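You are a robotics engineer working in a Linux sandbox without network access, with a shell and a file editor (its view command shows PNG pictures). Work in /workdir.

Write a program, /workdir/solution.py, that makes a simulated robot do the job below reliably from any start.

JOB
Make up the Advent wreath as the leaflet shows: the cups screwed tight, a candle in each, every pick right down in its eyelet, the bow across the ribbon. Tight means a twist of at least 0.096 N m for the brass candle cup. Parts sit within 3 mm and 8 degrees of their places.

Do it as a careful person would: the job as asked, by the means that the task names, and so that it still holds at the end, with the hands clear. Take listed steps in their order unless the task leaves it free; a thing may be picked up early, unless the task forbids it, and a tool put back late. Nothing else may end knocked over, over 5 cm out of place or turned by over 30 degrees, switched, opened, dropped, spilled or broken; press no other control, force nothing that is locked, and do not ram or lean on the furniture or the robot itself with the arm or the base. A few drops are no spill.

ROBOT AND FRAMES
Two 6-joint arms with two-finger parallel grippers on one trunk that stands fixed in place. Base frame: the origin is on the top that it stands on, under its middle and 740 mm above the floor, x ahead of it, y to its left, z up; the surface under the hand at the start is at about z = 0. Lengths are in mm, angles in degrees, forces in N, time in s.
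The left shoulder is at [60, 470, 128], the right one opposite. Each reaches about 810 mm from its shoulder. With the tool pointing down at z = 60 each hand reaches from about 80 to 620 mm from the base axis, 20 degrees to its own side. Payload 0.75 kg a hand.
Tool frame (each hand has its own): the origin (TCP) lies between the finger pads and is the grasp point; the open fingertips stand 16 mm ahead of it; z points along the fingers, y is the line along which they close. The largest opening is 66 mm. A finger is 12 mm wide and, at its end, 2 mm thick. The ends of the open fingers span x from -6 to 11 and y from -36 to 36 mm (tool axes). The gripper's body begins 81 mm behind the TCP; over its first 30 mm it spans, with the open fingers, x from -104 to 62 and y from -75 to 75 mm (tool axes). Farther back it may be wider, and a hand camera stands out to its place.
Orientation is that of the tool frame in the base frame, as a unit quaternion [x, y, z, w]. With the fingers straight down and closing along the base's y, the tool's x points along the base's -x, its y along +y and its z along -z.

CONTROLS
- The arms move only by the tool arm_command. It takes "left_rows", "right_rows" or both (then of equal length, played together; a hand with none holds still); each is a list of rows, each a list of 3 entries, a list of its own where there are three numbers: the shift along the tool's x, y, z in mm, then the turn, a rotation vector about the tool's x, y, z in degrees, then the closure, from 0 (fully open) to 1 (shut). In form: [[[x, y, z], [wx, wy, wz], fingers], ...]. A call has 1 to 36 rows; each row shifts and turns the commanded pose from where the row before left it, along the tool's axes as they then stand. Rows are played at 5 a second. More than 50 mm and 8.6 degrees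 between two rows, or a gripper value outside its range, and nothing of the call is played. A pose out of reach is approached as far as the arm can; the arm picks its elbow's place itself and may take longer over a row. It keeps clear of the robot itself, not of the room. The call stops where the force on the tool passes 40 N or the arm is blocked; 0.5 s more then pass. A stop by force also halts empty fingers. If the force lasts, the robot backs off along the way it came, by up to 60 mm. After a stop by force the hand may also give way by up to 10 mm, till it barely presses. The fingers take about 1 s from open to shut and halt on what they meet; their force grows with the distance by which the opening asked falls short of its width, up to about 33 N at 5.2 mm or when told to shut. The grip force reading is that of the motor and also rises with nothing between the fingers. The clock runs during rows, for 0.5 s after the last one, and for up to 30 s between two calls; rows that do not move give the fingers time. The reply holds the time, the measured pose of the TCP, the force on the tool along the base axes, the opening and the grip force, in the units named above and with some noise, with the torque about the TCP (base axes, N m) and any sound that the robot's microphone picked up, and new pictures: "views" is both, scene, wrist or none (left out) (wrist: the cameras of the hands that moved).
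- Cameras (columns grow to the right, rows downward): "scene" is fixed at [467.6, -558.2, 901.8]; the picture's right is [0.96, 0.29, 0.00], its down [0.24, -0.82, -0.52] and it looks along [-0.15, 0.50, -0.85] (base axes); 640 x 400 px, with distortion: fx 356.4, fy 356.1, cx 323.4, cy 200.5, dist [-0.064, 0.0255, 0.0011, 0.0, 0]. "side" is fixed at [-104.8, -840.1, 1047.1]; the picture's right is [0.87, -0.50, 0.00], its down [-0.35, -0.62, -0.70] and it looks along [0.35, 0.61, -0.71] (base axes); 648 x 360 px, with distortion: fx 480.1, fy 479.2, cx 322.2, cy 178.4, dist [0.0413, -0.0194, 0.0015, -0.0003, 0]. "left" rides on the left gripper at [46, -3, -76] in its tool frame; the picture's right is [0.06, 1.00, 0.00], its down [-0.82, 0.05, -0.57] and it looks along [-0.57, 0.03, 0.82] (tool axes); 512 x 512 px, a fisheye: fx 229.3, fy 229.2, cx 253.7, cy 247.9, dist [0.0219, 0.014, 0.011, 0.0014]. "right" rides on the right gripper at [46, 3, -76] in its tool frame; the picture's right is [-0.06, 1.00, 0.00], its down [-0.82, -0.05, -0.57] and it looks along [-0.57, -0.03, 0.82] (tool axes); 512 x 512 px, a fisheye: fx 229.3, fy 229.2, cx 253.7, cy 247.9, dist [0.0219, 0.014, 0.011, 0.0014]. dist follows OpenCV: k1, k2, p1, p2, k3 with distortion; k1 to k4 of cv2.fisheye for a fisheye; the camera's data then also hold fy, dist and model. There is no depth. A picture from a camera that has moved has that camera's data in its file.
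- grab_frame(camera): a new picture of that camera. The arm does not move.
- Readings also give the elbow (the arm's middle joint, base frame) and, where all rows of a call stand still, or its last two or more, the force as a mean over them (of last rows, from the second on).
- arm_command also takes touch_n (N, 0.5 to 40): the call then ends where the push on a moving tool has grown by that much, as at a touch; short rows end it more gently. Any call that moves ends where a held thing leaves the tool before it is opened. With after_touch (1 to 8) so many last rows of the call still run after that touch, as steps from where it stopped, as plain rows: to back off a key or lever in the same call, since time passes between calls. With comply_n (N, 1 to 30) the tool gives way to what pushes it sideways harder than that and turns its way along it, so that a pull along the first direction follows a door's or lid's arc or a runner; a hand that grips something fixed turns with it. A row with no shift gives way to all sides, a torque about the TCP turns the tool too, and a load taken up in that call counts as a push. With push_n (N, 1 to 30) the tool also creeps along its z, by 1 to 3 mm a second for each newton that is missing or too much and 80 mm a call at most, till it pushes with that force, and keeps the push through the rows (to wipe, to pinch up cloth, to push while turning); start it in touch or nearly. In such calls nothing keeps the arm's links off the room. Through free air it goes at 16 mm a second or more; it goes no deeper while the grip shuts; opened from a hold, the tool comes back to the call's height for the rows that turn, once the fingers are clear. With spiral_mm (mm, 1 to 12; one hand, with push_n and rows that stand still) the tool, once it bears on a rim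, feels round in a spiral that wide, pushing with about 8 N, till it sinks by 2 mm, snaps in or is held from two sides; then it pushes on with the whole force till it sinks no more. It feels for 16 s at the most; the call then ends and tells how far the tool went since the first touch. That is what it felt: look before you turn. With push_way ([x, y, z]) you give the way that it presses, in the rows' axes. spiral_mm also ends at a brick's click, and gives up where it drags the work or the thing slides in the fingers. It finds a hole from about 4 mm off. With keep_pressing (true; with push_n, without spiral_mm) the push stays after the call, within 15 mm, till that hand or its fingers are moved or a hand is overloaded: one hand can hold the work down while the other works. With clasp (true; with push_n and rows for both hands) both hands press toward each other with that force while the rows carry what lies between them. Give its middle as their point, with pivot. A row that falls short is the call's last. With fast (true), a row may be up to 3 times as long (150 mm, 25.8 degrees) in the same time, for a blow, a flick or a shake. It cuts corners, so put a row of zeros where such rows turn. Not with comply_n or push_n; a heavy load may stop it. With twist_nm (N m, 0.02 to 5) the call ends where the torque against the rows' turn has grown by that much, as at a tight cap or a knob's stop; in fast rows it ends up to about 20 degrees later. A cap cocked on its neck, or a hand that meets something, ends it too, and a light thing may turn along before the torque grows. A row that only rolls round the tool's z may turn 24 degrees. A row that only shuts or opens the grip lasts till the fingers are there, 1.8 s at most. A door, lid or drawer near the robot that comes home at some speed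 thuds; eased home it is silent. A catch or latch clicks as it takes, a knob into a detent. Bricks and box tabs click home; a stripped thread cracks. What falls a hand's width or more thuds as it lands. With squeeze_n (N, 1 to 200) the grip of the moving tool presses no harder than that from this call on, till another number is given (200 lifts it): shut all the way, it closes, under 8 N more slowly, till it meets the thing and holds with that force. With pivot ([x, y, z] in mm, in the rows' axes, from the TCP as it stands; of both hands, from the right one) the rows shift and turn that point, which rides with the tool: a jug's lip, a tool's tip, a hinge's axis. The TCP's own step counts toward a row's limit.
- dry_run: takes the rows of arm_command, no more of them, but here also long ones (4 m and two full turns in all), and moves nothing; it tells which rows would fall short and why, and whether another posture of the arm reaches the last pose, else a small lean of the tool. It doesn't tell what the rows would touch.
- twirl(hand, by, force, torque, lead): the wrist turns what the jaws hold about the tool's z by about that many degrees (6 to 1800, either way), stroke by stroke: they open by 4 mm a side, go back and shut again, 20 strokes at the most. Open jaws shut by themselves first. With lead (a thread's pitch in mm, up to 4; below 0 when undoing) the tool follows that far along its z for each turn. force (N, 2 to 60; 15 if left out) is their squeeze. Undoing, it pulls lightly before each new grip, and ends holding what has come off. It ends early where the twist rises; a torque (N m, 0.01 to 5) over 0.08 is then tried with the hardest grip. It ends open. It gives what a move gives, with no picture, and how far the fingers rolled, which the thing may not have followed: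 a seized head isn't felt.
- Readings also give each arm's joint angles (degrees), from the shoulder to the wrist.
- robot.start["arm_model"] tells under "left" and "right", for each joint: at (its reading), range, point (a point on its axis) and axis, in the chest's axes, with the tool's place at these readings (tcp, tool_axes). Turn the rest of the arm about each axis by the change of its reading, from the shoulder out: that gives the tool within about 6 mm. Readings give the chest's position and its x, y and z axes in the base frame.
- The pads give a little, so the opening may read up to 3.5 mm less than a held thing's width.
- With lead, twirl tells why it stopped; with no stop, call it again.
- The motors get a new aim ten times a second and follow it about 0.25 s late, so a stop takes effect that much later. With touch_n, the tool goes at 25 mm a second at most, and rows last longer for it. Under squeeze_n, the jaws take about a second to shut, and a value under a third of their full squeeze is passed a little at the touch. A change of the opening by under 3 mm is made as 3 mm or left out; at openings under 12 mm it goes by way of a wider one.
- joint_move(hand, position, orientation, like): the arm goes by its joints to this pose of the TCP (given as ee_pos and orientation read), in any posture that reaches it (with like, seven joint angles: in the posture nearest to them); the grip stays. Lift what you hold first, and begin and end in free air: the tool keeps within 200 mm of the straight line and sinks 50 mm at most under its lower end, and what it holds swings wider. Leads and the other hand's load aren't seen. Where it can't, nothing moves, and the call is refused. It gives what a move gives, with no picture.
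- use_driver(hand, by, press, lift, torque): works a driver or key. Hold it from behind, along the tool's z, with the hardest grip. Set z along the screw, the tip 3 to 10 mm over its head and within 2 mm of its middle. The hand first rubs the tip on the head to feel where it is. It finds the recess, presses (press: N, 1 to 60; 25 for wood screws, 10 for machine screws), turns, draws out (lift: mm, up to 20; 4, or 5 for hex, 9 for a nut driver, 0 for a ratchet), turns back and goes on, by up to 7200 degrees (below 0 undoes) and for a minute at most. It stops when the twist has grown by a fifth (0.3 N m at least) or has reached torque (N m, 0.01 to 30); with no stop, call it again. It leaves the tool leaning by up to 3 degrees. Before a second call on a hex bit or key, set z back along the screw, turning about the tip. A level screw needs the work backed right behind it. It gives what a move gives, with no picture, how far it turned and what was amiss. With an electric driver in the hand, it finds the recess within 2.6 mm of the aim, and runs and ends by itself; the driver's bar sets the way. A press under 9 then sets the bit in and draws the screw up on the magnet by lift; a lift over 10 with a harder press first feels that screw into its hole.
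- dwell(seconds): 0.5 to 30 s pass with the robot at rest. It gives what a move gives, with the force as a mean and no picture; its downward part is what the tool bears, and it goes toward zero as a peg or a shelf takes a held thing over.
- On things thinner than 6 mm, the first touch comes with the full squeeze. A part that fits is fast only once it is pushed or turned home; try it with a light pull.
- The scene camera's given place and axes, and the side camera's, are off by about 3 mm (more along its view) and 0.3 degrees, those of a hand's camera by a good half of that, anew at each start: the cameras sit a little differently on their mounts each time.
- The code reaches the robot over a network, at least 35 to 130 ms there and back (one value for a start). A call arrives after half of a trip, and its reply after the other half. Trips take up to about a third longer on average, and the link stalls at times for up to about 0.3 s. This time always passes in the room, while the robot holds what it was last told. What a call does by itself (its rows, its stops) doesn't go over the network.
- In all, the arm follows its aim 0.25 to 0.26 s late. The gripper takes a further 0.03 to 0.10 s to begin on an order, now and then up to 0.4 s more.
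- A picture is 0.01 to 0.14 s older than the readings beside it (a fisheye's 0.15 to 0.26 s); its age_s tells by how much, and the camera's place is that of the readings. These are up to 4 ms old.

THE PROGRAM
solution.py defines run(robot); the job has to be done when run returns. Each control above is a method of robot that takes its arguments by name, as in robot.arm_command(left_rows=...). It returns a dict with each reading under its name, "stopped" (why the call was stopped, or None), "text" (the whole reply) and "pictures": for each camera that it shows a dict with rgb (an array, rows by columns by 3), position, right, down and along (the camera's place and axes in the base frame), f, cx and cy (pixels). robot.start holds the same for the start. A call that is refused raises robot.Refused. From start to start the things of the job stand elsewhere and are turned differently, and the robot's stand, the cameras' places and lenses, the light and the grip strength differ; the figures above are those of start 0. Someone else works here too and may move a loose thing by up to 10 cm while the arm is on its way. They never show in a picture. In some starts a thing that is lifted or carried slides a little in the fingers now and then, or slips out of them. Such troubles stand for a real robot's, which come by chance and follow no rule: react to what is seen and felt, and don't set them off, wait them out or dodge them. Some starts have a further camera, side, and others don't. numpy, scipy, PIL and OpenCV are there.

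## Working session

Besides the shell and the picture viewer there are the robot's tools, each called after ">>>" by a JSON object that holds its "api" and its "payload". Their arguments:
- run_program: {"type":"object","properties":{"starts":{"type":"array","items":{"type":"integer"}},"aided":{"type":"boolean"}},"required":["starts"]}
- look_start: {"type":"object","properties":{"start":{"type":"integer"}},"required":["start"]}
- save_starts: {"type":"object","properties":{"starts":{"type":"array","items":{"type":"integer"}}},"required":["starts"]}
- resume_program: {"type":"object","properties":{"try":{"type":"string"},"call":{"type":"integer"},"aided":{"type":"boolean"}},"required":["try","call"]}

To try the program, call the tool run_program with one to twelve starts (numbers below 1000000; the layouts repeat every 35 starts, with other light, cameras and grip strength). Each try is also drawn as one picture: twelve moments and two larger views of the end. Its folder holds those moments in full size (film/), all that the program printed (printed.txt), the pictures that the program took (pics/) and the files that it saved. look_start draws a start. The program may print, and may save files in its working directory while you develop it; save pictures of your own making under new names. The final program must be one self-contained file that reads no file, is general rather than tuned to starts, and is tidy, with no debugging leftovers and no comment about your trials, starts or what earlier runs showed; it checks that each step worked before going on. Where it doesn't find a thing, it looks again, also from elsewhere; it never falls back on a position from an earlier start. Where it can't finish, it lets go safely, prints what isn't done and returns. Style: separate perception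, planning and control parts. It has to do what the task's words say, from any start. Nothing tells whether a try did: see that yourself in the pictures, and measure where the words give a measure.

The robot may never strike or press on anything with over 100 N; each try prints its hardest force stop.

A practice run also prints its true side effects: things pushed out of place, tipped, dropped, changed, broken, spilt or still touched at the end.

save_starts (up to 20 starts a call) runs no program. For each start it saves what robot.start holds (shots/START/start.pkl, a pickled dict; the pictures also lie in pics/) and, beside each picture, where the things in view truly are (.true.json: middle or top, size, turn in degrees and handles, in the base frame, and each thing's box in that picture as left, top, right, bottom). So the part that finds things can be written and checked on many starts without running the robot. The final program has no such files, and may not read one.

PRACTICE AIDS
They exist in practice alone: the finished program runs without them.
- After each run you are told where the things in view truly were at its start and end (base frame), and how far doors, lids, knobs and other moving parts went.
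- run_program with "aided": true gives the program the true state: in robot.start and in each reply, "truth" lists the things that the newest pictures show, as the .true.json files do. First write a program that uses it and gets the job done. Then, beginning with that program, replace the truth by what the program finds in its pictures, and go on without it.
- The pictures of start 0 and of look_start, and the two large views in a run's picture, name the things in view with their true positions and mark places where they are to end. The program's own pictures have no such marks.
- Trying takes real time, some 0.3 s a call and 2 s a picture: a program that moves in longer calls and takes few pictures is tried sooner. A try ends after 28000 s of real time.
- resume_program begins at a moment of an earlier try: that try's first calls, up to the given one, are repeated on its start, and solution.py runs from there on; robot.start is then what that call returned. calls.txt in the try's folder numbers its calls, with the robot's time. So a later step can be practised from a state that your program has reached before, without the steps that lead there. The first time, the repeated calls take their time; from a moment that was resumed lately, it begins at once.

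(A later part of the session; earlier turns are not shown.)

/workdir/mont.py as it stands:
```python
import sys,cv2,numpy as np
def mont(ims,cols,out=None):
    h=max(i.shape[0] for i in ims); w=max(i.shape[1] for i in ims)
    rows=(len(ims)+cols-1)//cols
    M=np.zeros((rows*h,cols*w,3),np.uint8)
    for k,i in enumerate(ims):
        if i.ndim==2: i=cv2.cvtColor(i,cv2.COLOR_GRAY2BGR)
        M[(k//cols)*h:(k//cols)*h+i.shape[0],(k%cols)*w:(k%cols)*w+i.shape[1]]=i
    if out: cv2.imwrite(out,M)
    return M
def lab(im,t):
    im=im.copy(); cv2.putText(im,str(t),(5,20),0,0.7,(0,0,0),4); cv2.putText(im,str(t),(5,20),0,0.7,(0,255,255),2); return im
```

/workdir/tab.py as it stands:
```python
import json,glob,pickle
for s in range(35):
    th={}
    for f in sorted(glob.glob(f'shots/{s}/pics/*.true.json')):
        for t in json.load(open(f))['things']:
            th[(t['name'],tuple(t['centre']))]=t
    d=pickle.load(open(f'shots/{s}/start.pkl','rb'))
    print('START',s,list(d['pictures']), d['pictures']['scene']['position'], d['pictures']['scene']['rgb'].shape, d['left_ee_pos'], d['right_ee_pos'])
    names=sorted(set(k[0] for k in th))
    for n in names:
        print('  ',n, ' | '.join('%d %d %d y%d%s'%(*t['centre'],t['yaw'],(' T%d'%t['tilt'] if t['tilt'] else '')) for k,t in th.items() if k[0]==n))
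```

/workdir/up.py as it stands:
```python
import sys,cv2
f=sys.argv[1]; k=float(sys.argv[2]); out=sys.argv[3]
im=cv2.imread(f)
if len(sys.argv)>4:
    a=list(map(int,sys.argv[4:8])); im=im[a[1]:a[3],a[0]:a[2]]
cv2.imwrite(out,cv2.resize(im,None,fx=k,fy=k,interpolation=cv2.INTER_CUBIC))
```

View /workdir/v/a.png

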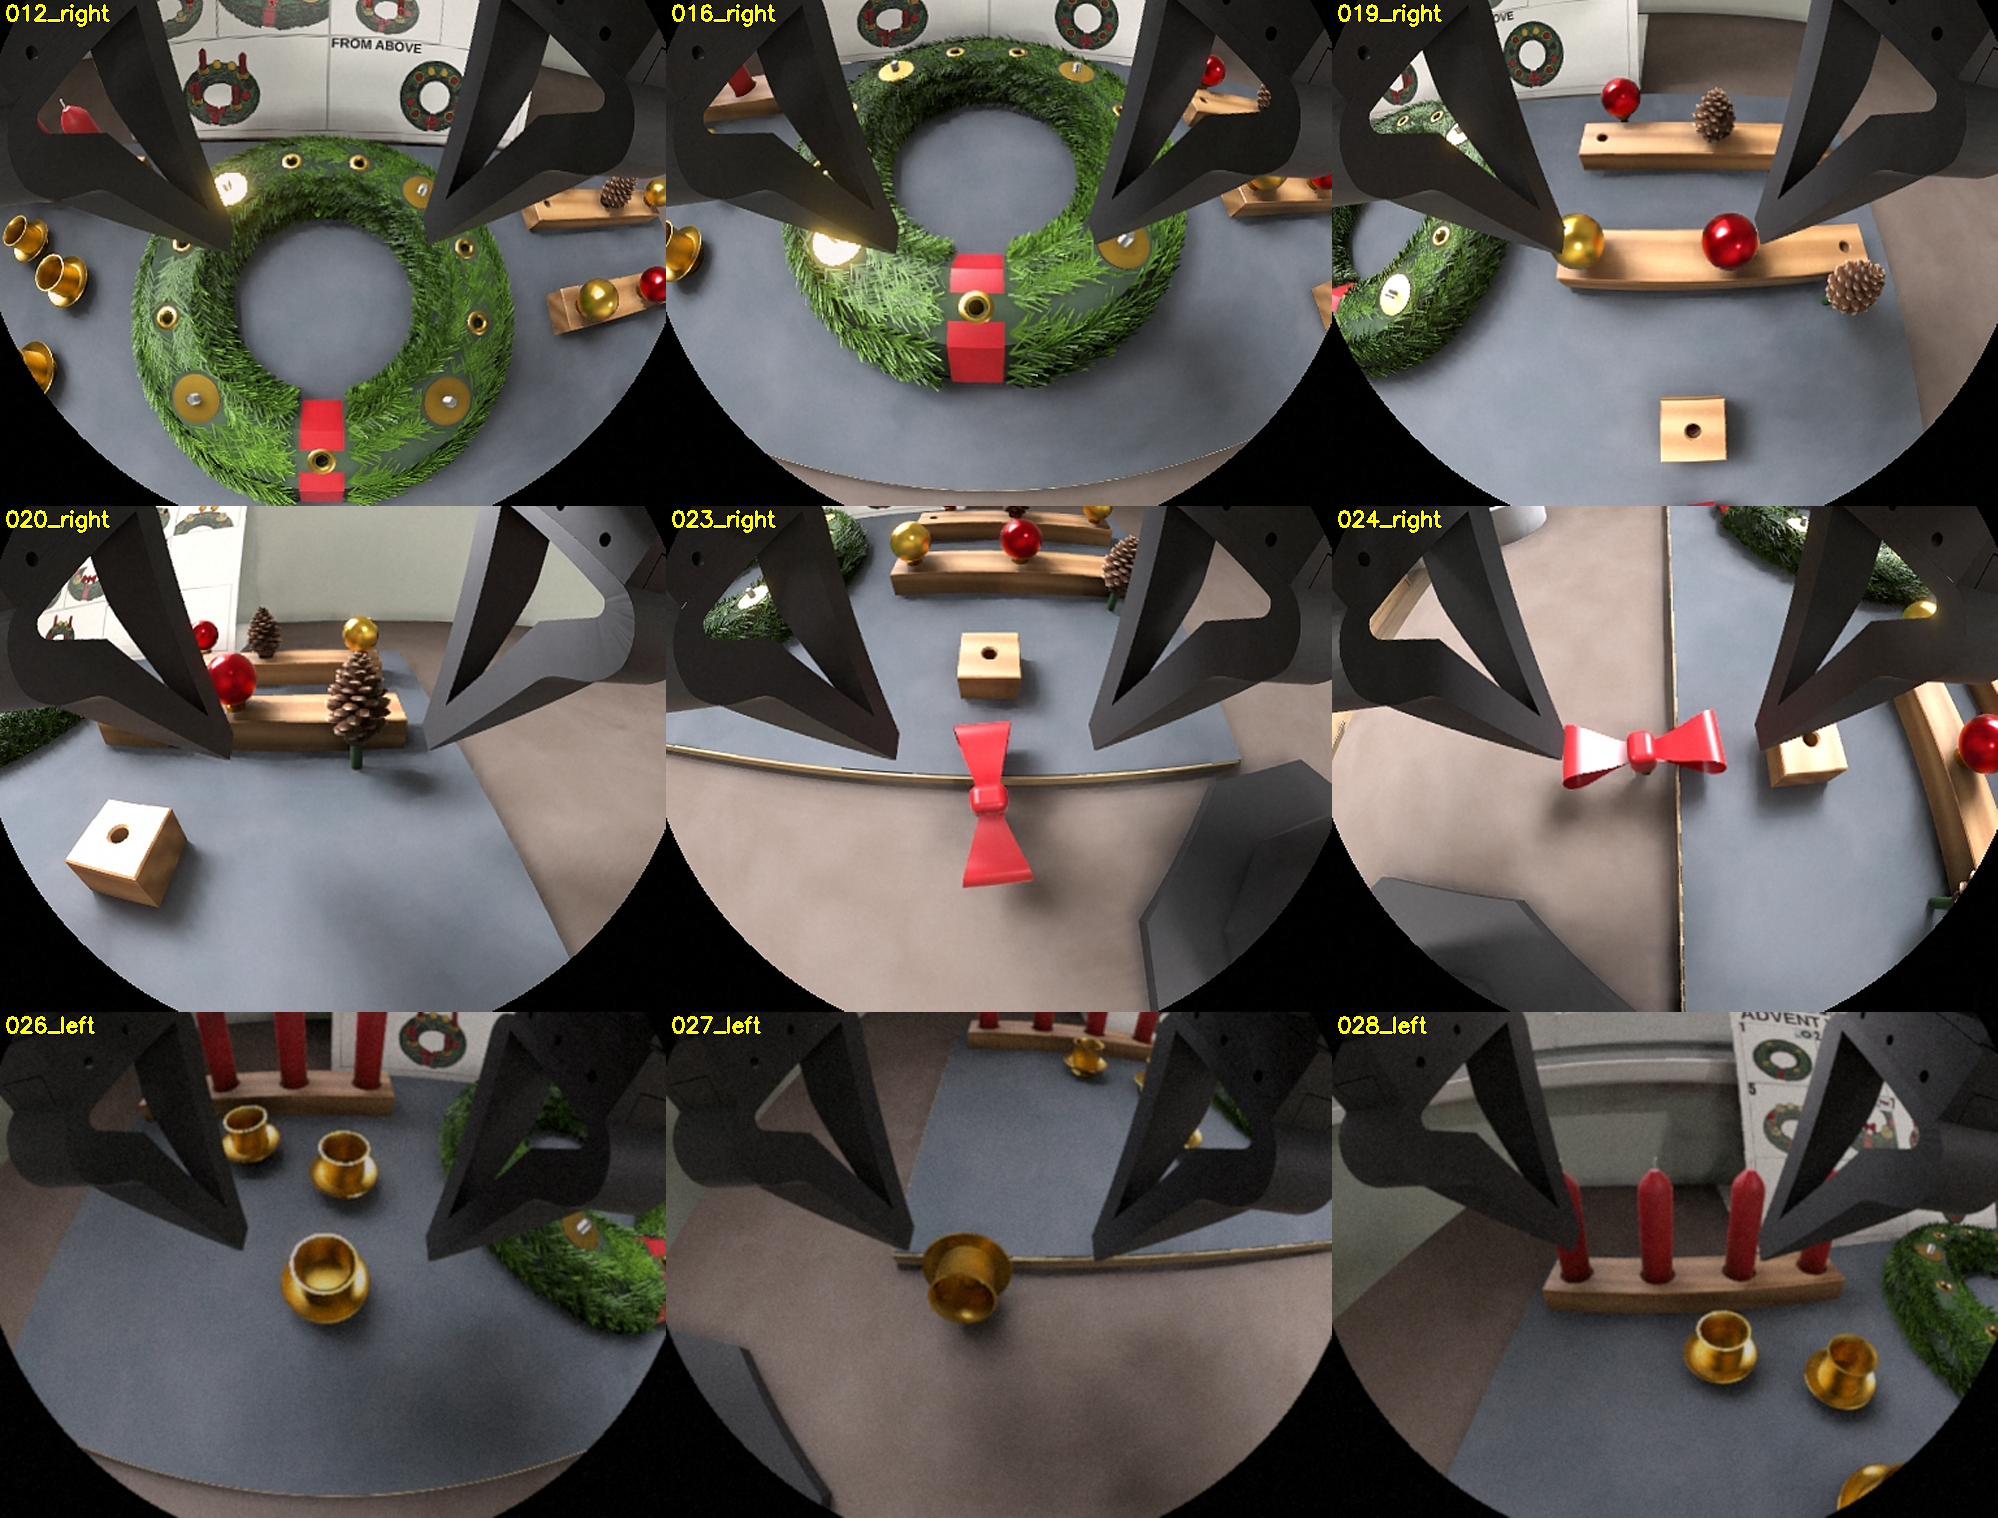

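View /workdir/v/b.png

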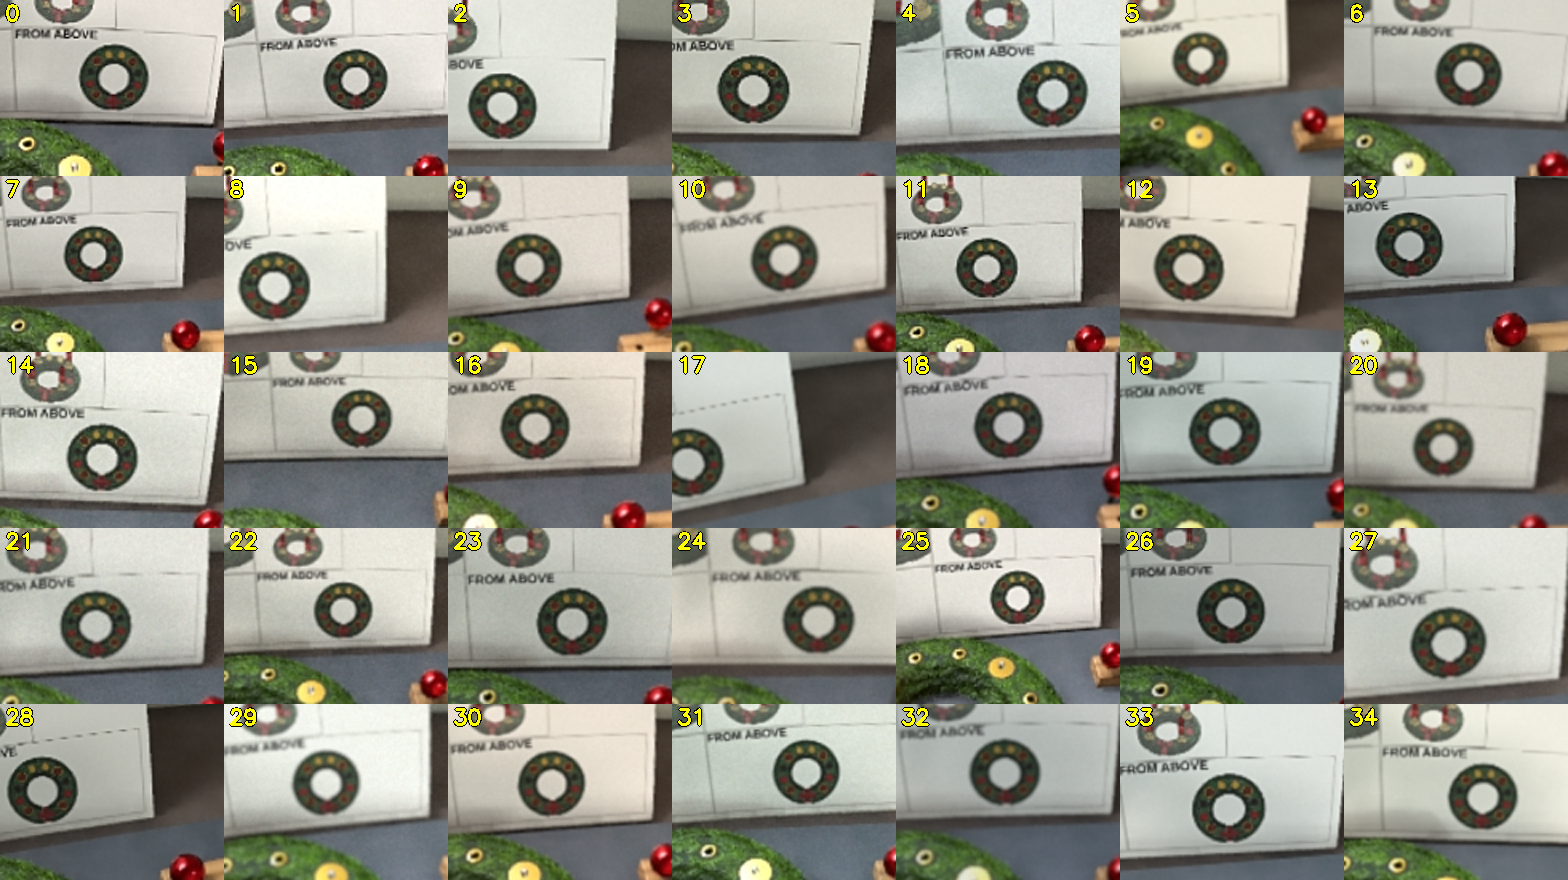

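```bash
cd /workdir
cat > dev.py <<'E'
import numpy as np, os, pickle, time, cv2
from scipy.spatial.transform import Rotation as Rot
np.set_printoptions(precision=2,suppress=True,linewidth=160)
DOWN=np.diag([-1.,1.,-1.])
def R_of(yaw=0,pitch=0,roll=0):
    return (Rot.from_euler('z',yaw,degrees=True)*Rot.from_euler('y',-pitch,degrees=True)).as_matrix()@DOWN@Rot.from_euler('z',roll,degrees=True).as_matrix()
class Rec:
    """records every call"""
    def __init__(s,robot):
        s._r=robot; s.start=robot.start; s.Refused=robot.Refused; s.n=0; s._save('start',{},robot.start); s.last=robot.start
    def _save(s,name,kw,d):
        e=dict(d)
        if d.get('pictures'):
            e['pictures']={k:{**v,'rgb':cv2.imencode('.png',v['rgb'])[1]} for k,v in d['pictures'].items()}
        with open('log.pkl','ab') as f: pickle.dump((s.n,name,kw,e),f)
    def __getattr__(s,name):
        def f(**kw):
            d=getattr(s._r,name)(**kw); s.n+=1; s._save(name,kw,d)
            if 'left_ee_pos' in d: s.last=d
            return d
        return f
def load(run):
    import glob
    p=glob.glob(f'/workdir/runs/{run}*/log.pkl')[0]; out=[]
    with open(p,'rb') as f:
        while True:
            try: n,name,kw,e=pickle.load(f)
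            except EOFError: break
            for k,v in (e.get('pictures') or {}).items(): v['rgb']=cv2.imdecode(v['rgb'],1)
            out.append((n,name,kw,e))
    return out
class Arm:
    def __init__(s,robot,h): s.r=robot; s.h=h; s.g=0
    def pose(s):
        d=s.r.last; return np.array(d[s.h+'_ee_pos'],float),Rot.from_quat(d[s.h+'_orientation']).as_matrix()
    def rows(s,rows,**kw):
        return s.r.arm_command(**{s.h+'_rows':rows},**kw)
    def show(s,tag=''):
        d=s.r.last; h=s.h
        print(s.r.n,tag,h,d['time_s'],d[h+'_ee_pos'],'F',d[h+'_force'],'T',d[h+'_ft_torque'],'op',d[h+'_opening'],d[h+'_grasp_force'],d['stopped'])
    def rel(s,dp,g=None,n=1,hold=1,**kw):
        if g is not None: s.g=g
        p0,R0=s.pose()
        return s.rows([[list(R0.T@np.array(dp,float)/n),[0,0,0],s.g]]*n+[[[0,0,0],[0,0,0],s.g]]*hold,**kw)
    def move(s,p,R,g=None,step=25,hold=1,quiet=False,**kw):
        if g is not None: s.g=g
        g=s.g
        p0,R0=s.pose(); p=np.array(p,float)
        rv=Rot.from_matrix(R0.T@R).as_rotvec(degrees=True)
        n=int(max(1,np.ceil(np.linalg.norm(p-p0)/step),np.ceil(np.linalg.norm(rv)/7)))
        rows=[]
        for i in range(n):
            Ri=R0@Rot.from_rotvec(rv*i/n,degrees=True).as_matrix()
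            rows.append([list(Ri.T@(p-p0)/n),list(rv/n),g])
        rows+=[[[0,0,0],[0,0,0],g]]*hold
        d=s.rows(rows,**kw)
        p1,R1=s.pose()
        if not quiet: print(s.r.n,s.h,'err',(p1-p).round(1),Rot.from_matrix(R.T@R1).as_rotvec(degrees=True).round(1),d['stopped'],d[s.h+'_force'],d['time_s'])
        return d
E
cat > solution.py <<'E'
import sys; sys.path.insert(0,'/workdir')
from dev import *
def run(robot):
    t0=time.time()
    r=Rec(robot); L=Arm(r,'left'); R=Arm(r,'right')
    L.move([280,300,230],R_of(0),views='none')
    R.move([350,-100,110],R_of(50,0),views='none')
    for i in range(4): r.dwell(seconds=0.5); R.show('dwell')
    for i in range(3): R.rel([0,0,0],hold=0); R.show('zero')
    for ax in range(3):
        for sgn in (1,-1):
            for i in range(5):
                d=np.zeros(3); d[ax]=sgn; R.rel(d,hold=0); R.show(str(d))
    for d in ([0,0,40],[0,0,-40],[40,0,0],[-40,0,0]):
        R.rel(d,n=2,hold=0); R.show(str(d))
        for i in range(3): r.dwell(seconds=0.5); R.show('dwell')
    print('real',time.time()-t0)
    rng=np.random.default_rng(0)
    for A,sg in ((R,1),(L,-1)):
        c=np.array([376,-64.])
        for i in range(22):
            yaw=sg*rng.uniform(10,80); pitch=rng.choice([0,0,20,35]); roll=rng.uniform(-70,70) if pitch==0 else 0
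            u=np.array([np.cos(np.radians(yaw)),np.sin(np.radians(yaw))])
            p=c-u*rng.uniform(0,90)*(1 if sg>0 else .5)-u*pitch*0.8+rng.uniform(-20,20,2)-(u*70 if sg<0 else 0)
            A.move([*p,rng.uniform(95,170)],R_of(yaw,pitch,roll),views='wrist',hold=3)
        A.move([280,-300*sg,230],R_of(0),views='none')
    print('real',time.time()-t0)
E
```

```text
(no output)
```

>>> {"api": "run_program", "payload": {"starts": [0,12,5], "aided": true}}

```text
start 0: the program ran to its end; ended at 170 s after 101 calls; force stops 0; side effects: none; picture: runs/005_start0/film.png
truly, at the start (base frame, mm): fir ring middle [376.0, -64.0, 32.0], turned -94.0 degrees; advent candle middle [470.0, 110.0, 63.0], turned -94.0 degrees; advent candle middle [474.0, 170.0, 63.0], turned -94.0 degrees; advent candle middle [478.0, 230.0, 63.0], turned -94.0 degrees; advent candle middle [481.0, 290.0, 63.0], turned -94.0 degrees; red bauble pick middle [453.0, -272.0, 38.0], turned -33.0 degrees; pine cone pick middle [423.0, -338.0, 45.0], turned -94.0 degrees; gold bauble pick middle [418.0, -418.0, 40.0], turned -94.0 degrees; gold bauble pick middle [338.0, -252.0, 40.0], turned -94.0 degrees; red bauble pick middle [333.0, -332.0, 40.0], turned -94.0 degrees; pine cone pick middle [299.0, -398.0, 43.0], turned -85.0 degrees; stiff bow pick middle [164.0, -303.0, 18.0], turned 3.0 degrees; brass candle cup middle [377.0, 136.0, 28.0], turned -94.0 degrees; brass candle cup middle [408.0, 198.0, 28.0], turned -17.0 degrees; brass candle cup middle [306.0, 149.0, 28.0], turned -2.0 degrees; brass candle cup middle [203.0, 306.0, 20.0], turned 167.0 degrees
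truly, at the end (base frame, mm): fir ring middle [376.0, -64.0, 32.0], turned -94.0 degrees; advent candle middle [470.0, 110.0, 63.0], turned -94.0 degrees; advent candle middle [474.0, 170.0, 63.0], turned -94.0 degrees; advent candle middle [478.0, 230.0, 63.0], turned -94.0 degrees; advent candle middle [481.0, 290.0, 63.0], turned -94.0 degrees; red bauble pick middle [453.0, -272.0, 38.0], turned -33.0 degrees; pine cone pick middle [423.0, -338.0, 45.0], turned -94.0 degrees; gold bauble pick middle [418.0, -418.0, 40.0], turned -94.0 degrees; gold bauble pick middle [338.0, -252.0, 40.0], turned -94.0 degrees; red bauble pick middle [333.0, -332.0, 40.0], turned -94.0 degrees; pine cone pick middle [299.0, -398.0, 43.0], turned -85.0 degrees; stiff bow pick middle [164.0, -303.0, 18.0], turned 3.0 degrees; brass candle cup middle [377.0, 136.0, 28.0], turned -94.0 degrees; brass candle cup middle [408.0, 198.0, 28.0], turned -17.0 degrees; brass candle cup middle [306.0, 149.0, 28.0], turned -2.0 degrees; brass candle cup middle [203.0, 306.0, 20.0], turned 167.0 degrees
   0.7] None [-2.9, -4.0, -1.2] 85.2
69 right err [ 6.8 -0.4 -2.2] [0.4 0.3 0.1] None [2.3, 2.5, -1.1] 87.5
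70 right err [-7.2 -1.3  3.2] [-0.2 -0.6 -1. ] None [-1.7, -3.0, -0.5] 90.1
71 right err [ 1.5 -1.1 -2.4] [-0.1  0.4  1. ] None [-2.2, -2.7, -0.6] 93.3
72 right err [ 6.   1.7 -3.1] [ 0.1  0.1 -0.2] None [2.2, 2.9, -0.5] 96.3
73 right err [-4.2  1.9  0.9] [-0.3 -0.6  0. ] None [1.0, 2.3, 0.0] 98.9
74 right err [-2.1 -2.1  2.5] [-0.1 -0.  -0. ] None [-2.6, -1.3, -2.1] 100.7
75 right err [ 4.2 -1.9 -1.1] [ 0.  -0.4  0.4] None [-2.3, -2.8, -1.0] 104.8
76 right err [ 0.2  2.  -6.3] [0.6 0.7 0.5] None [2.2, 3.2, 0.6] 107.4
77 right err [-3.2 -1.5  7.4] [-0.8 -0.3 -1.2] None [-2.4, -3.8, -0.6] 110.0
78 right err [-0.7  4.1 -0.7] [-0.6  0.1  0.3] None [1.3, 1.4, -0.4] 112.8
79 left err [1.4 8.6 0.1] [-0.9  0.6 -0.4] None [-1.0, 3.6, -0.5] 116.3
80 left err [ 1.  -5.7 -3.9] [0.2 0.  0.6] None [1.0, -2.9, 0.3] 117.7
81 left err [-3.1  2.4  5.1] [ 0.3 -0.7  0.2] None [-2.7, 2.1, -1.2] 119.5
82 left err [ 3.1  0.2 -0.4] [-0.2 -1.1 -1.2] None [-2.9, 3.7, 0.3] 121.2
83 left err [ 2.1  0.1 -6.6] [-0.3  0.   0.8] None [1.1, -3.0, -0.9] 124.5
84 left err [-3.4  4.3  5.6] [ 0.6 -0.5 -0.3] None [-1.8, 3.6, -0.8] 126.5
85 left err [ 3.7 -1.3  0.9] [0. 0. 0.] None [1.2, -1.8, 0.7] 128.2
86 left err [-2.3 -0.4 -1. ] [ 0.3 -0.  -0.1] None [-3.0, 5.0, -2.0] 130.6
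87 left err [-0.6 -2.2 -7.7] [ 0.4  0.9 -0.1] None [2.5, -3.2, -1.1] 132.8
88 left err [2.1 0.4 1.5] [-0.2 -0.3  0.4] None [1.7, -2.3, 0.6] 134.8
89 left err [-5.   2.9  3.1] [ 0.1 -0.3  0.3] None [-1.2, 4.0, -0.2] 136.5
90 left err [ 1.5 -1.5 -8.8] [ 0.5  0.8 -0.8] None [-0.7, 0.1, -2.5] 138.7
91 left err [ 5.3  0.5 10.7] [-0.3 -1.2  0.1] None [0.8, -2.0, 0.4] 140.9
92 left err [-2.2  1.1  1.6] [ 0.2 -0.3 -0.2] None [-1.7, 3.8, -0.6] 144.3
93 left err [ 0.5 -3.1 -6.9] [-0.4  0.2  0.8] None [0.8, -3.5, 0.1] 148.0
94 left err [-2.5  0.5  6.8] [-0.1 -0.8 -0.1] None [-2.8, 4.7, -0.5] 151.4
95 left err [ 1.9  1.  -0.1] [-0.3 -0.   0.4] None [-2.9, 5.7, -1.6] 154.6
96 left err [-1.8 -2.2 -7.9] [ 0.2  0.6 -0.5] None [1.4, -3.5, -0.8] 157.2
97 left err [-0.1  5.2  7.3] [-0.6 -0.4 -0.7] None [-3.1, 5.0, -3.0] 159.8
98 left err [-1.2 -4.8 -9.2] [0.2 1.  1.2] None [3.0, -4.9, 0.8] 161.9
99 left err [1.  1.5 7.9] [ 0.1 -0.3 -0.5] None [0.4, 0.0, 0.5] 164.7
100 left err [ 0.3 -2.4 -5.2] [-0.5  0.2 -0.3] None [0.9, -3.0, 0.2] 166.9
101 left err [ 2.6 -0.4 -0.1] [1.4 0.  0.2] None [2.6, -0.3, 1.5] 170.3
real 145.34776210784912

start 12: the program ran to its end; ended at 173 s after 101 calls; force stops 0; side effects: none; picture: runs/005_start12/film.png
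truly, at the start (base frame, mm): fir ring middle [390.0, -69.0, 32.0], turned -91.0 degrees; advent candle middle [476.0, 110.0, 63.0], turned -91.0 degrees; advent candle middle [477.0, 170.0, 63.0], turned -91.0 degrees; advent candle middle [478.0, 230.0, 63.0], turned -91.0 degrees; advent candle middle [479.0, 290.0, 63.0], turned -91.0 degrees; red bauble pick middle [451.0, -234.0, 38.0], turned 59.0 degrees; pine cone pick middle [475.0, -330.0, 43.0], turned -153.0 degrees; gold bauble pick middle [469.0, -432.0, 38.0], turned -63.0 degrees; gold bauble pick middle [359.0, -258.0, 40.0], turned -91.0 degrees; red bauble pick middle [358.0, -338.0, 40.0], turned -91.0 degrees; pine cone pick middle [386.0, -414.0, 43.0], turned 108.0 degrees; stiff bow pick middle [262.0, -278.0, 30.0], turned 30.0 degrees; brass candle cup middle [357.0, 139.0, 28.0], turned 170.0 degrees; brass candle cup middle [379.0, 250.0, 28.0], turned 94.0 degrees; brass candle cup middle [186.0, 182.0, 16.0], turned -124.0 degrees; brass candle cup middle [251.0, 305.0, 28.0], turned -160.0 degrees
truly, at the end (base frame, mm): fir ring middle [390.0, -69.0, 32.0], turned -91.0 degrees; advent candle middle [476.0, 110.0, 63.0], turned -91.0 degrees; advent candle middle [477.0, 170.0, 63.0], turned -91.0 degrees; advent candle middle [478.0, 230.0, 63.0], turned -91.0 degrees; advent candle middle [479.0, 290.0, 63.0], turned -91.0 degrees; red bauble pick middle [451.0, -234.0, 38.0], turned 59.0 degrees; pine cone pick middle [475.0, -330.0, 43.0], turned -153.0 degrees; gold bauble pick middle [469.0, -432.0, 38.0], turned -63.0 degrees; gold bauble pick middle [359.0, -258.0, 40.0], turned -91.0 degrees; red bauble pick middle [358.0, -338.0, 40.0], turned -91.0 degrees;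 pine cone pick middle [386.0, -414.0, 43.0], turned 108.0 degrees; stiff bow pick middle [262.0, -278.0, 30.0], turned 30.0 degrees; brass candle cup middle [357.0, 139.0, 28.0], turned 170.0 degrees; brass candle cup middle [379.0, 250.0, 28.0], turned 94.0 degrees; brass candle cup middle [186.0, 182.0, 16.0], turned -124.0 degrees; brass candle cup middle [251.0, 305.0, 28.0], turned -160.0 degrees
0.3 0.9] None [-2.2, -3.7, -2.1] 86.2
69 right err [ 4.8 -0.9 -2.4] [-0.   0.3  0.1] None [2.4, 3.1, 0.3] 88.6
70 right err [-3.6 -0.6  1.9] [ 0.  -0.6 -0.6] None [-2.3, -1.6, -1.5] 91.2
71 right err [-0.2 -0.3  0.5] [-0.4  0.1  0.7] None [-2.1, -2.8, -0.6] 94.5
72 right err [ 4.7  0.7 -6.1] [-0.   0.1 -0.4] None [1.6, 3.7, -1.0] 97.5
73 right err [-3.   0.6  2.8] [-0.1 -0.4  0.2] None [0.8, 1.2, -0.4] 100.1
74 right err [-2.5 -2.2  2. ] [ 0.1 -0.1  0.1] None [-1.6, -0.1, -0.9] 102.0
75 right err [ 4.4 -2.   0.7] [ 0.2 -0.3  0.1] None [-1.6, -2.9, 0.0] 106.2
76 right err [ 1.6  2.9 -8.1] [0.7 0.5 0.2] None [0.9, 3.2, -0.2] 108.8
77 right err [-5.  -1.   8.8] [-0.6 -0.1 -0.9] None [-2.2, -2.6, -1.1] 111.3
78 right err [ 0.9  3.3 -3.3] [-0.8  0.1  0.7] None [1.8, 1.5, 1.0] 114.2
79 left err [ 3.3  4.8 -0.6] [-0.9  0.6 -0.3] None [-1.1, 2.8, -0.4] 117.7
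80 left err [-1.9 -6.6 -4. ] [0.4 0.1 0.2] None [1.5, -3.6, 0.3] 119.3
81 left err [-3.4  4.5  4.3] [ 0.3 -0.3  0.2] None [-1.9, 3.0, -0.6] 121.1
82 left err [6.9 0.8 0.7] [-0.3 -1.3 -0.9] None [-1.8, 2.7, -0.6] 123.5
83 left err [ 1.5  0.  -4. ] [-0.6 -0.1  0.4] None [1.1, -2.6, -1.1] 126.8
84 left err [-6.1  3.2  3. ] [ 0.7 -0.4  0.3] None [-1.1, 3.5, -2.3] 128.8
85 left err [ 6.3 -0.8 -2.1] [-0.5  0.4 -0.1] None [1.2, -2.8, 0.3] 130.6
86 left err [-4.  -1.4  2.5] [ 0.  -0.4  0. ] None [-3.9, 5.2, -1.7] 133.0
87 left err [ 0.  -1.5 -8.6] [0.7 0.7 0. ] None [2.8, -3.6, -0.4] 135.2
88 left err [1.  2.4 3.2] [-0.3 -0.5  0.1] None [1.8, -3.7, 0.6] 137.2
89 left err [-0.8  2.   4.1] [ 0.  -0.2  0.2] None [-1.6, 3.0, 1.0] 139.2
90 left err [ -2.5  -1.9 -11. ] [ 0.6  1.1 -0.6] None [-0.8, -0.1, -2.3] 141.4
91 left err [ 4.9 -1.3 10.3] [-0.1 -1.2 -0. ] None [1.7, -2.7, 0.3] 143.6
92 left err [-1.3  2.   2.6] [-0.2 -0.3 -0.5] None [-2.1, 4.9, -1.1] 147.0
93 left err [ 2.4 -0.6 -5.4] [-0.3  0.1  0.9] None [2.3, -3.4, -0.7] 150.8
94 left err [-8.5 -1.6  5. ] [ 0.1 -0.7  0.2] None [-2.3, 4.8, -1.2] 154.3
95 left err [6.3 2.  0.3] [-0.3  0.1  0.1] None [-2.3, 5.7, -2.1] 157.5
96 left err [-4.  -3.2 -7. ] [0.4 0.4 0.1] None [2.1, -2.6, -0.6] 160.1
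97 left err [2.6 3.7 7. ] [-0.4 -0.4 -0.9] None [-3.0, 5.9, -2.3] 162.7
98 left err [ -1.8  -4.5 -10.4] [0.2 1.  1.1] None [3.4, -5.7, 0.7] 164.9
99 left err [2.3 1.9 6.2] [-0.2 -0.8 -0.7] None [1.0, -3.4, 1.0] 167.8
100 left err [-2.4 -1.2 -3.3] [0.3 0.1 0.1] None [1.7, -3.5, 0.1] 170.0
101 left err [0.2 1.7 3.3] [1.1 0.1 0.2] None [0.8, -0.7, 0.9] 173.4
real 142.0802812576294

start 5: the program ran to its end; ended at 175 s after 101 calls; force stops 0; side effects: none; picture: runs/005_start5/film.png
truly, at the start (base frame, mm): fir ring middle [382.0, 22.0, 32.0], turned -85.0 degrees; advent candle middle [448.0, 209.0, 63.0], turned -85.0 degrees; advent candle middle [443.0, 268.0, 63.0], turned -85.0 degrees; advent candle middle [437.0, 328.0, 63.0], turned -85.0 degrees; advent candle middle [432.0, 388.0, 63.0], turned -85.0 degrees; red bauble pick middle [461.0, -162.0, 40.0], turned -85.0 degrees; pine cone pick middle [468.0, -241.0, 45.0], turned -85.0 degrees; gold bauble pick middle [476.0, -321.0, 40.0], turned -85.0 degrees; gold bauble pick middle [372.0, -170.0, 40.0], turned -85.0 degrees; red bauble pick middle [379.0, -250.0, 40.0], turned -85.0 degrees; pine cone pick middle [419.0, -302.0, 43.0], turned 11.0 degrees; stiff bow pick middle [238.0, -264.0, 24.0], turned 10.0 degrees; brass candle cup middle [323.0, 199.0, 28.0], turned 26.0 degrees; brass candle cup middle [314.0, 320.0, 28.0], turned 106.0 degrees; brass candle cup middle [220.0, 247.0, 28.0], turned 94.0 degrees; brass candle cup middle [230.0, 424.0, 17.0], turned -1.0 degrees
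truly, at the end (base frame, mm): fir ring middle [382.0, 22.0, 32.0], turned -85.0 degrees; advent candle middle [448.0, 209.0, 63.0], turned -85.0 degrees; advent candle middle [443.0, 268.0, 63.0], turned -85.0 degrees; advent candle middle [437.0, 328.0, 63.0], turned -85.0 degrees; advent candle middle [432.0, 388.0, 63.0], turned -85.0 degrees; red bauble pick middle [461.0, -162.0, 40.0], turned -85.0 degrees; pine cone pick middle [468.0, -241.0, 45.0], turned -85.0 degrees; gold bauble pick middle [476.0, -321.0, 40.0], turned -85.0 degrees; gold bauble pick middle [372.0, -170.0, 40.0], turned -85.0 degrees; red bauble pick middle [379.0, -250.0, 40.0], turned -85.0 degrees; pine cone pick middle [419.0, -302.0, 43.0], turned 11.0 degrees; stiff bow pick middle [238.0, -264.0, 24.0], turned 10.0 degrees; brass candle cup middle [323.0, 199.0, 28.0], turned 26.0 degrees; brass candle cup middle [314.0, 320.0, 28.0], turned 106.0 degrees; brass candle cup middle [220.0, 247.0, 28.0], turned 94.0 degrees; brass candle cup middle [230.0, 424.0, 17.0], turned -1.0 degrees
e [-1.7, -4.1, -0.6] 87.9
69 right err [ 5.5  1.  -2.7] [-0.   0.5 -0. ] None [1.1, 2.6, 0.3] 90.1
70 right err [-5.1 -1.3  3.9] [-0.2 -0.4 -0.6] None [-1.8, -2.8, -1.2] 92.8
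71 right err [ 0.2 -1.4 -1.8] [-0.1  0.3  0.8] None [-2.7, -2.0, -0.7] 96.2
72 right err [ 6.   1.6 -3.6] [ 0.3 -0.3 -0.4] None [2.4, 1.8, -0.2] 99.2
73 right err [-2.1  3.1  1.3] [-0.7 -0.8  0.1] None [1.5, 1.7, 0.2] 101.8
74 right err [-4.4 -5.2  0.8] [0.1 0.1 0.1] None [-2.3, -0.8, -0.4] 103.7
75 right err [ 4.9 -1.7  1.1] [ 0.3 -0.4  0.1] None [-2.5, -3.2, -0.9] 107.9
76 right err [ 0.7  3.  -5.5] [0.6 0.6 1. ] None [1.7, 3.2, -0.7] 110.5
77 right err [-3.7 -0.7  5.9] [-0.5 -0.2 -1.8] None [-1.9, -2.4, -1.3] 113.2
78 right err [-0.1  2.5 -1.1] [-0.7 -0.2  0.9] None [1.7, 2.0, 1.4] 116.0
79 left err [-1.6  6.2 -1.3] [-0.6  0.1 -0.2] None [-0.8, 1.5, 0.1] 119.6
80 left err [-0.  -4.8 -3.6] [-0.1  0.4  0.5] None [1.4, -3.2, -0.1] 121.2
81 left err [-2.6  3.   2.2] [ 0.7 -0.4  0.2] None [-3.0, 2.1, -1.0] 123.1
82 left err [6.9 1.  2.2] [-0.5 -1.6 -1.4] None [-1.9, 3.9, -1.0] 124.9
83 left err [ 2.7  0.5 -4.8] [-0.2 -0.   0.4] None [0.9, -3.4, 0.2] 128.2
84 left err [-4.6  3.5  3.4] [0.2 0.1 0.1] None [-2.3, 4.0, -0.8] 130.2
85 left err [ 4.5 -2.8 -3.6] [-0.3  0.2  0.1] None [1.1, -3.1, -1.0] 132.0
86 left err [-5.8  0.7  5.1] [ 0.3 -0.5 -0.3] None [-3.1, 5.0, -1.2] 134.4
87 left err [ 1.9 -3.2 -8.9] [ 0.5  0.7 -0.1] None [2.8, -3.9, -0.2] 136.7
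88 left err [4.1 2.6 2.8] [-0.3 -0.4  0.3] None [1.7, -3.1, -0.1] 138.7
89 left err [-3.2  3.7  4.2] [ 0.1 -0.2  0.4] None [-1.3, 3.7, 0.3] 140.7
90 left err [ -3.1  -1.9 -12.7] [ 0.5  0.9 -0.5] None [0.1, -0.2, -0.7] 143.0
91 left err [ 5.9 -0.8 11.4] [-0.3 -1.  -0.1] None [1.2, -1.0, 0.6] 145.2
92 left err [-0.4  1.   2.3] [-0.  -0.4 -0.4] None [-3.0, 5.2, -1.4] 148.6
93 left err [ 0.  -1.6 -6.1] [-0. -0.  1.] None [1.4, -2.4, -0.7] 152.4
94 left err [-6.  -0.   6.2] [ 0.1 -0.5 -0.3] None [-2.6, 5.4, -1.2] 155.9
95 left err [ 5.8  1.3 -0.3] [-0.2 -0.2  0.2] None [-1.5, 3.9, -1.1] 159.1
96 left err [-4.1 -2.9 -5.6] [ 0.3  0.4 -0.2] None [2.4, -3.1, -0.8] 161.7
97 left err [3.2 2.7 5.3] [-0.4 -0.7 -0.7] None [-4.1, 6.0, -1.7] 164.4
98 left err [-2.4 -3.3 -8.6] [-0.   1.1  1.1] None [3.0, -5.8, 1.3] 166.6
99 left err [1.6 2.4 5.4] [-0.2 -0.4 -0.5] None [-0.7, -1.4, -0.3] 169.4
100 left err [-2.8 -3.4 -3.6] [-0.   0.2 -0.2] None [1.1, -4.2, 0.0] 171.7
101 left err [4.6 2.  3.3] [ 1.3 -0.3  0.5] None [0.9, -1.3, 1.1] 175.1
real 150.48217749595642
```

```bash
cd /workdir; head -58 runs/005_start0/printed.txt | cut -c1-110; ls -la --time-style=full-iso runs/005*/solution.py runs/005*/printed.txt
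```

```text
1 left err [-0.6 -1.3 -1.5] [0.5 0.2 0. ] None [1.8, -1.9, 2.0] 2.6
2 right err [1.9 0.5 7.9] [-0.1 -0.9  0.8] None [0.1, -0.1, 1.3] 5.0
3 dwell right 6.1 [351.9, -99.5, 117.9] F [1.2, 0.8, 1.0] T [-0.03, 0.04, -0.04] op 65.9 0.1 None
4 dwell right 7.1 [351.9, -99.5, 117.9] F [0.3, -0.4, 1.2] T [-0.03, 0.07, -0.01] op 65.9 0.1 None
5 dwell right 8.2 [351.9, -99.5, 117.9] F [0.5, -0.1, 0.9] T [-0.05, 0.02, -0.01] op 65.9 0.1 None
6 dwell right 9.2 [351.9, -99.5, 117.9] F [-0.4, 0.2, 1.3] T [-0.02, 0.05, -0.05] op 65.9 0.1 None
7 zero right 10.0 [351.9, -99.5, 117.9] F [0.2, 1.1, 1.4] T [-0.03, 0.01, -0.04] op 65.9 0.0 None
8 zero right 10.7 [351.9, -99.5, 117.9] F [-0.1, -0.6, 1.5] T [-0.02, 0.04, -0.04] op 65.9 0.1 None
9 zero right 11.5 [351.9, -99.5, 117.9] F [1.0, 0.4, 0.9] T [-0.02, -0.01, -0.01] op 65.9 0.0 None
10 [1. 0. 0.] right 12.2 [352.0, -99.2, 117.2] F [0.5, 0.6, 1.6] T [-0.01, 0.03, -0.03] op 65.9 0.1 None
11 [1. 0. 0.] right 13.1 [351.9, -99.2, 116.5] F [-0.6, -0.6, 2.0] T [-0.01, 0.0, -0.02] op 65.9 0.1 None
12 [1. 0. 0.] right 13.9 [351.9, -99.6, 115.6] F [-0.4, -0.1, 1.0] T [-0.02, 0.04, -0.03] op 65.9 0.1 None
13 [1. 0. 0.] right 14.6 [351.9, -99.5, 112.7] F [-2.3, -3.1, 0.3] T [-0.01, 0.0, -0.02] op 65.9 0.0 None
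14 [1. 0. 0.] right 15.4 [351.7, -99.6, 111.4] F [-2.2, -1.9, -1.4] T [0.03, 0.0, -0.05] op 65.9 0.0 None
15 [-1.  0.  0.] right 16.1 [351.9, -99.4, 111.3] F [-0.5, -0.9, 1.2] T [-0.05, 0.06, -0.02] op 65.9 0.1 None
16 [-1.  0.  0.] right 16.9 [352.0, -99.2, 111.3] F [0.3, 0.5, 0.6] T [-0.04, 0.03, 0.0] op 65.9 0.0 None
17 [-1.  0.  0.] right 17.6 [352.0, -99.2, 111.3] F [0.4, 0.1, 0.1] T [0.02, -0.01, 0.02] op 65.9 0.1 None
18 [-1.  0.  0.] right 18.4 [352.2, -98.9, 111.2] F [1.8, 0.9, 0.9] T [-0.02, 0.01, -0.02] op 65.9 0.1 None
19 [-1.  0.  0.] right 19.1 [352.2, -98.9, 111.0] F [1.1, 1.2, 1.5] T [-0.04, 0.02, 0.03] op 65.9 0.1 None
20 [0. 1. 0.] right 19.9 [352.2, -98.9, 111.0] F [1.0, 0.8, 1.5] T [-0.01, 0.03, 0.04] op 65.9 0.0 None
21 [0. 1. 0.] right 20.6 [352.0, -98.8, 111.0] F [0.4, 0.1, 0.1] T [-0.01, 0.01, 0.02] op 65.9 0.1 None
22 [0. 1. 0.] right 21.4 [352.0, -98.8, 111.0] F [-0.7, -2.2, -0.2] T [0.01, 0.02, 0.03] op 65.9 0.0 None
23 [0. 1. 0.] right 22.1 [351.5, -98.3, 111.1] F [-1.9, -3.9, 0.3] T [0.02, -0.02, 0.0] op 65.9 0.0 None
24 [0. 1. 0.] right 22.9 [350.1, -97.8, 110.4] F [-2.4, -2.7, -1.3] T [0.06, -0.03, 0.04] op 65.9 0.1 None
25 [ 0. -1.  0.] right 23.7 [349.8, -98.1, 110.4] F [-1.5, -1.5, -0.5] T [0.06, -0.04, 0.06] op 65.9 0.0 None
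26 [ 0. -1.  0.] right 24.4 [349.8, -98.2, 110.4] F [-1.0, -0.3, 0.4] T [0.0, -0.01, 0.02] op 65.9 0.1 None
27 [ 0. -1.  0.] right 25.2 [349.8, -98.2, 110.4] F [-0.3, 0.7, 0.3] T [0.02, 0.01, 0.0] op 65.9 0.1 None
28 [ 0. -1.  0.] right 25.9 [349.9, -98.0, 110.4] F [1.6, 1.4, 0.8] T [0.01, 0.03, -0.03] op 65.9 0.0 None
29 [ 0. -1.  0.] right 26.7 [349.8, -98.4, 109.4] F [0.9, 2.2, 0.3] T [-0.01, 0.05, -0.02] op 65.9 0.1 None
30 [0. 0. 1.] right 27.4 [349.6, -98.7, 108.8] F [1.9, 2.6, 0.9] T [0.0, 0.04, -0.05] op 65.9 0.2 None
31 [0. 0. 1.] right 28.2 [349.3, -99.0, 108.8] F [0.2, 0.8, 0.0] T [0.03, 0.01, -0.02] op 65.9 0.1 None
32 [0. 0. 1.] right 28.9 [349.0, -99.2, 108.8] F [0.8, 1.1, -0.3] T [0.04, -0.01, -0.01] op 65.9 0.0 None
33 [0. 0. 1.] right 29.7 [348.6, -99.9, 108.5] F [0.1, 0.2, -1.1] T [0.05, -0.03, -0.05] op 65.9 0.0 None
34 [0. 0. 1.] right 30.4 [348.4, -100.2, 108.5] F [0.7, 0.9, -0.8] T [0.04, -0.04, -0.03] op 65.9 0.1 None
35 [ 0.  0. -1.] right 31.2 [348.4, -100.2, 108.5] F [0.5, -0.4, -0.9] T [-0.01, 0.04, -0.04] op 65.9 0.1 None
36 [ 0.  0. -1.] right 32.0 [348.6, -99.9, 108.5] F [1.2, 0.1, -0.4] T [-0.03, 0.06, -0.04] op 65.9 0.1 None
37 [ 0.  0. -1.] right 32.7 [348.9, -99.6, 108.5] F [0.4, -0.2, 0.0] T [-0.04, 0.05, -0.07] op 65.9 0.0 None
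38 [ 0.  0. -1.] right 33.5 [349.3, -98.8, 108.7] F [0.5, 2.0, -0.1] T [-0.01, 0.0, -0.04] op 65.9 0.0 None
39 [ 0.  0. -1.] right 34.2 [349.5, -98.6, 108.7] F [0.5, 1.1, 1.1] T [-0.03, 0.04, -0.03] op 65.9 0.0 None
40 [0, 0, 40] right 35.2 [348.2, -99.8, 137.7] F [0.0, -0.2, -1.4] T [0.07, -0.02, -0.04] op 65.9 0.0 None
41 dwell right 36.2 [348.2, -100.2, 138.3] F [-0.2, 0.1, -0.7] T [0.07, -0.05, 0.01] op 65.9 0.2 None
42 dwell right 37.3 [348.2, -100.2, 138.3] F [-0.5, -0.4, -1.6] T [0.0, -0.05, -0.04] op 65.9 0.1 None
43 dwell right 38.3 [348.2, -100.2, 138.3] F [-0.3, 0.8, -1.3] T [0.03, -0.02, -0.03] op 65.9 0.0 None
44 [0, 0, -40] right 39.3 [350.1, -97.6, 114.0] F [0.3, 0.3, 0.0] T [-0.03, 0.03, -0.04] op 65.9 0.1 None
45 dwell right 40.4 [350.1, -97.8, 113.3] F [-0.1, 1.8, 0.4] T [-0.04, 0.02, -0.03] op 65.9 0.0 None
46 dwell right 41.4 [350.1, -97.8, 113.3] F [0.6, 0.8, 1.8] T [-0.04, 0.04, -0.01] op 65.9 0.0 None
47 dwell right 42.5 [350.1, -97.8, 113.3] F [0.4, 2.0, 1.3] T [-0.04, -0.01, 0.02] op 65.9 0.0 None
48 [40, 0, 0] right 43.4 [389.3, -100.6, 110.4] F [-2.8, -3.7, 0.2] T [0.0, 0.02, -0.05] op 65.9 0.0 None
49 dwell right 44.5 [389.7, -100.2, 110.4] F [-3.5, -2.4, -1.5] T [0.02, -0.05, -0.04] op 65.9 0.0 None
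50 dwell right 45.5 [389.7, -100.2, 110.4] F [-3.8, -3.2, -0.9] T [-0.01, -0.04, -0.05] op 65.9 0.0 None
51 dwell right 46.6 [389.7, -100.2, 110.4] F [-3.2, -3.2, -0.9] T [-0.03, -0.03, -0.01] op 65.9 0.2 None
52 [-40, 0, 0] right 47.5 [354.2, -100.3, 105.3] F [3.1, 3.4, -0.3] T [-0.01, 0.04, 0.06] op 65.9 0.1 None
53 dwell right 48.6 [354.0, -100.6, 105.1] F [2.0, 2.8, -0.5] T [0.06, -0.01, 0.03] op 65.9 0.0 None
54 dwell right 49.6 [354.0, -100.6, 105.1] F [2.0, 1.9, 0.2] T [0.05, -0.02, 0.02] op 65.9 0.0 None
55 dwell right 50.7 [354.0, -100.6, 105.1] F [2.3, 3.0, -0.3] T [0.02, -0.03, 0.0] op 65.9 0.0 None
real 35.6736626625061
56 right err [-0.9  1.1 -0.3] [0.3 0.  0.3] None [2.9, 3.6, 0.5] 52.6
57 right err [-5.6 -0.4  6. ] [-0.2 -0.3 -0.6] None [-2.4, -2.8, -0.1] 55.0
-rw-r--r-- 1 agent agent 9136 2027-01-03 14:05:46.543059136 +0000 runs/005_start0/printed.txt
-rw-r--r-- 1 agent agent 1318 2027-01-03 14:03:20.516661683 +0000 runs/005_start0/solution.py
-rw-r--r-- 1 agent agent 9170 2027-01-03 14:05:42.426536007 +0000 runs/005_start12/printed.txt
-rw-r--r-- 1 agent agent 1318 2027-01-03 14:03:19.418753365 +0000 runs/005_start12/solution.py
-rw-r--r-- 1 agent agent 9171 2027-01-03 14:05:51.817608512 +0000 runs/005_start5/printed.txt
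-rw-r--r-- 1 agent agent 1318 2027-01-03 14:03:20.658728380 +0000 runs/005_start5/solution.py
```

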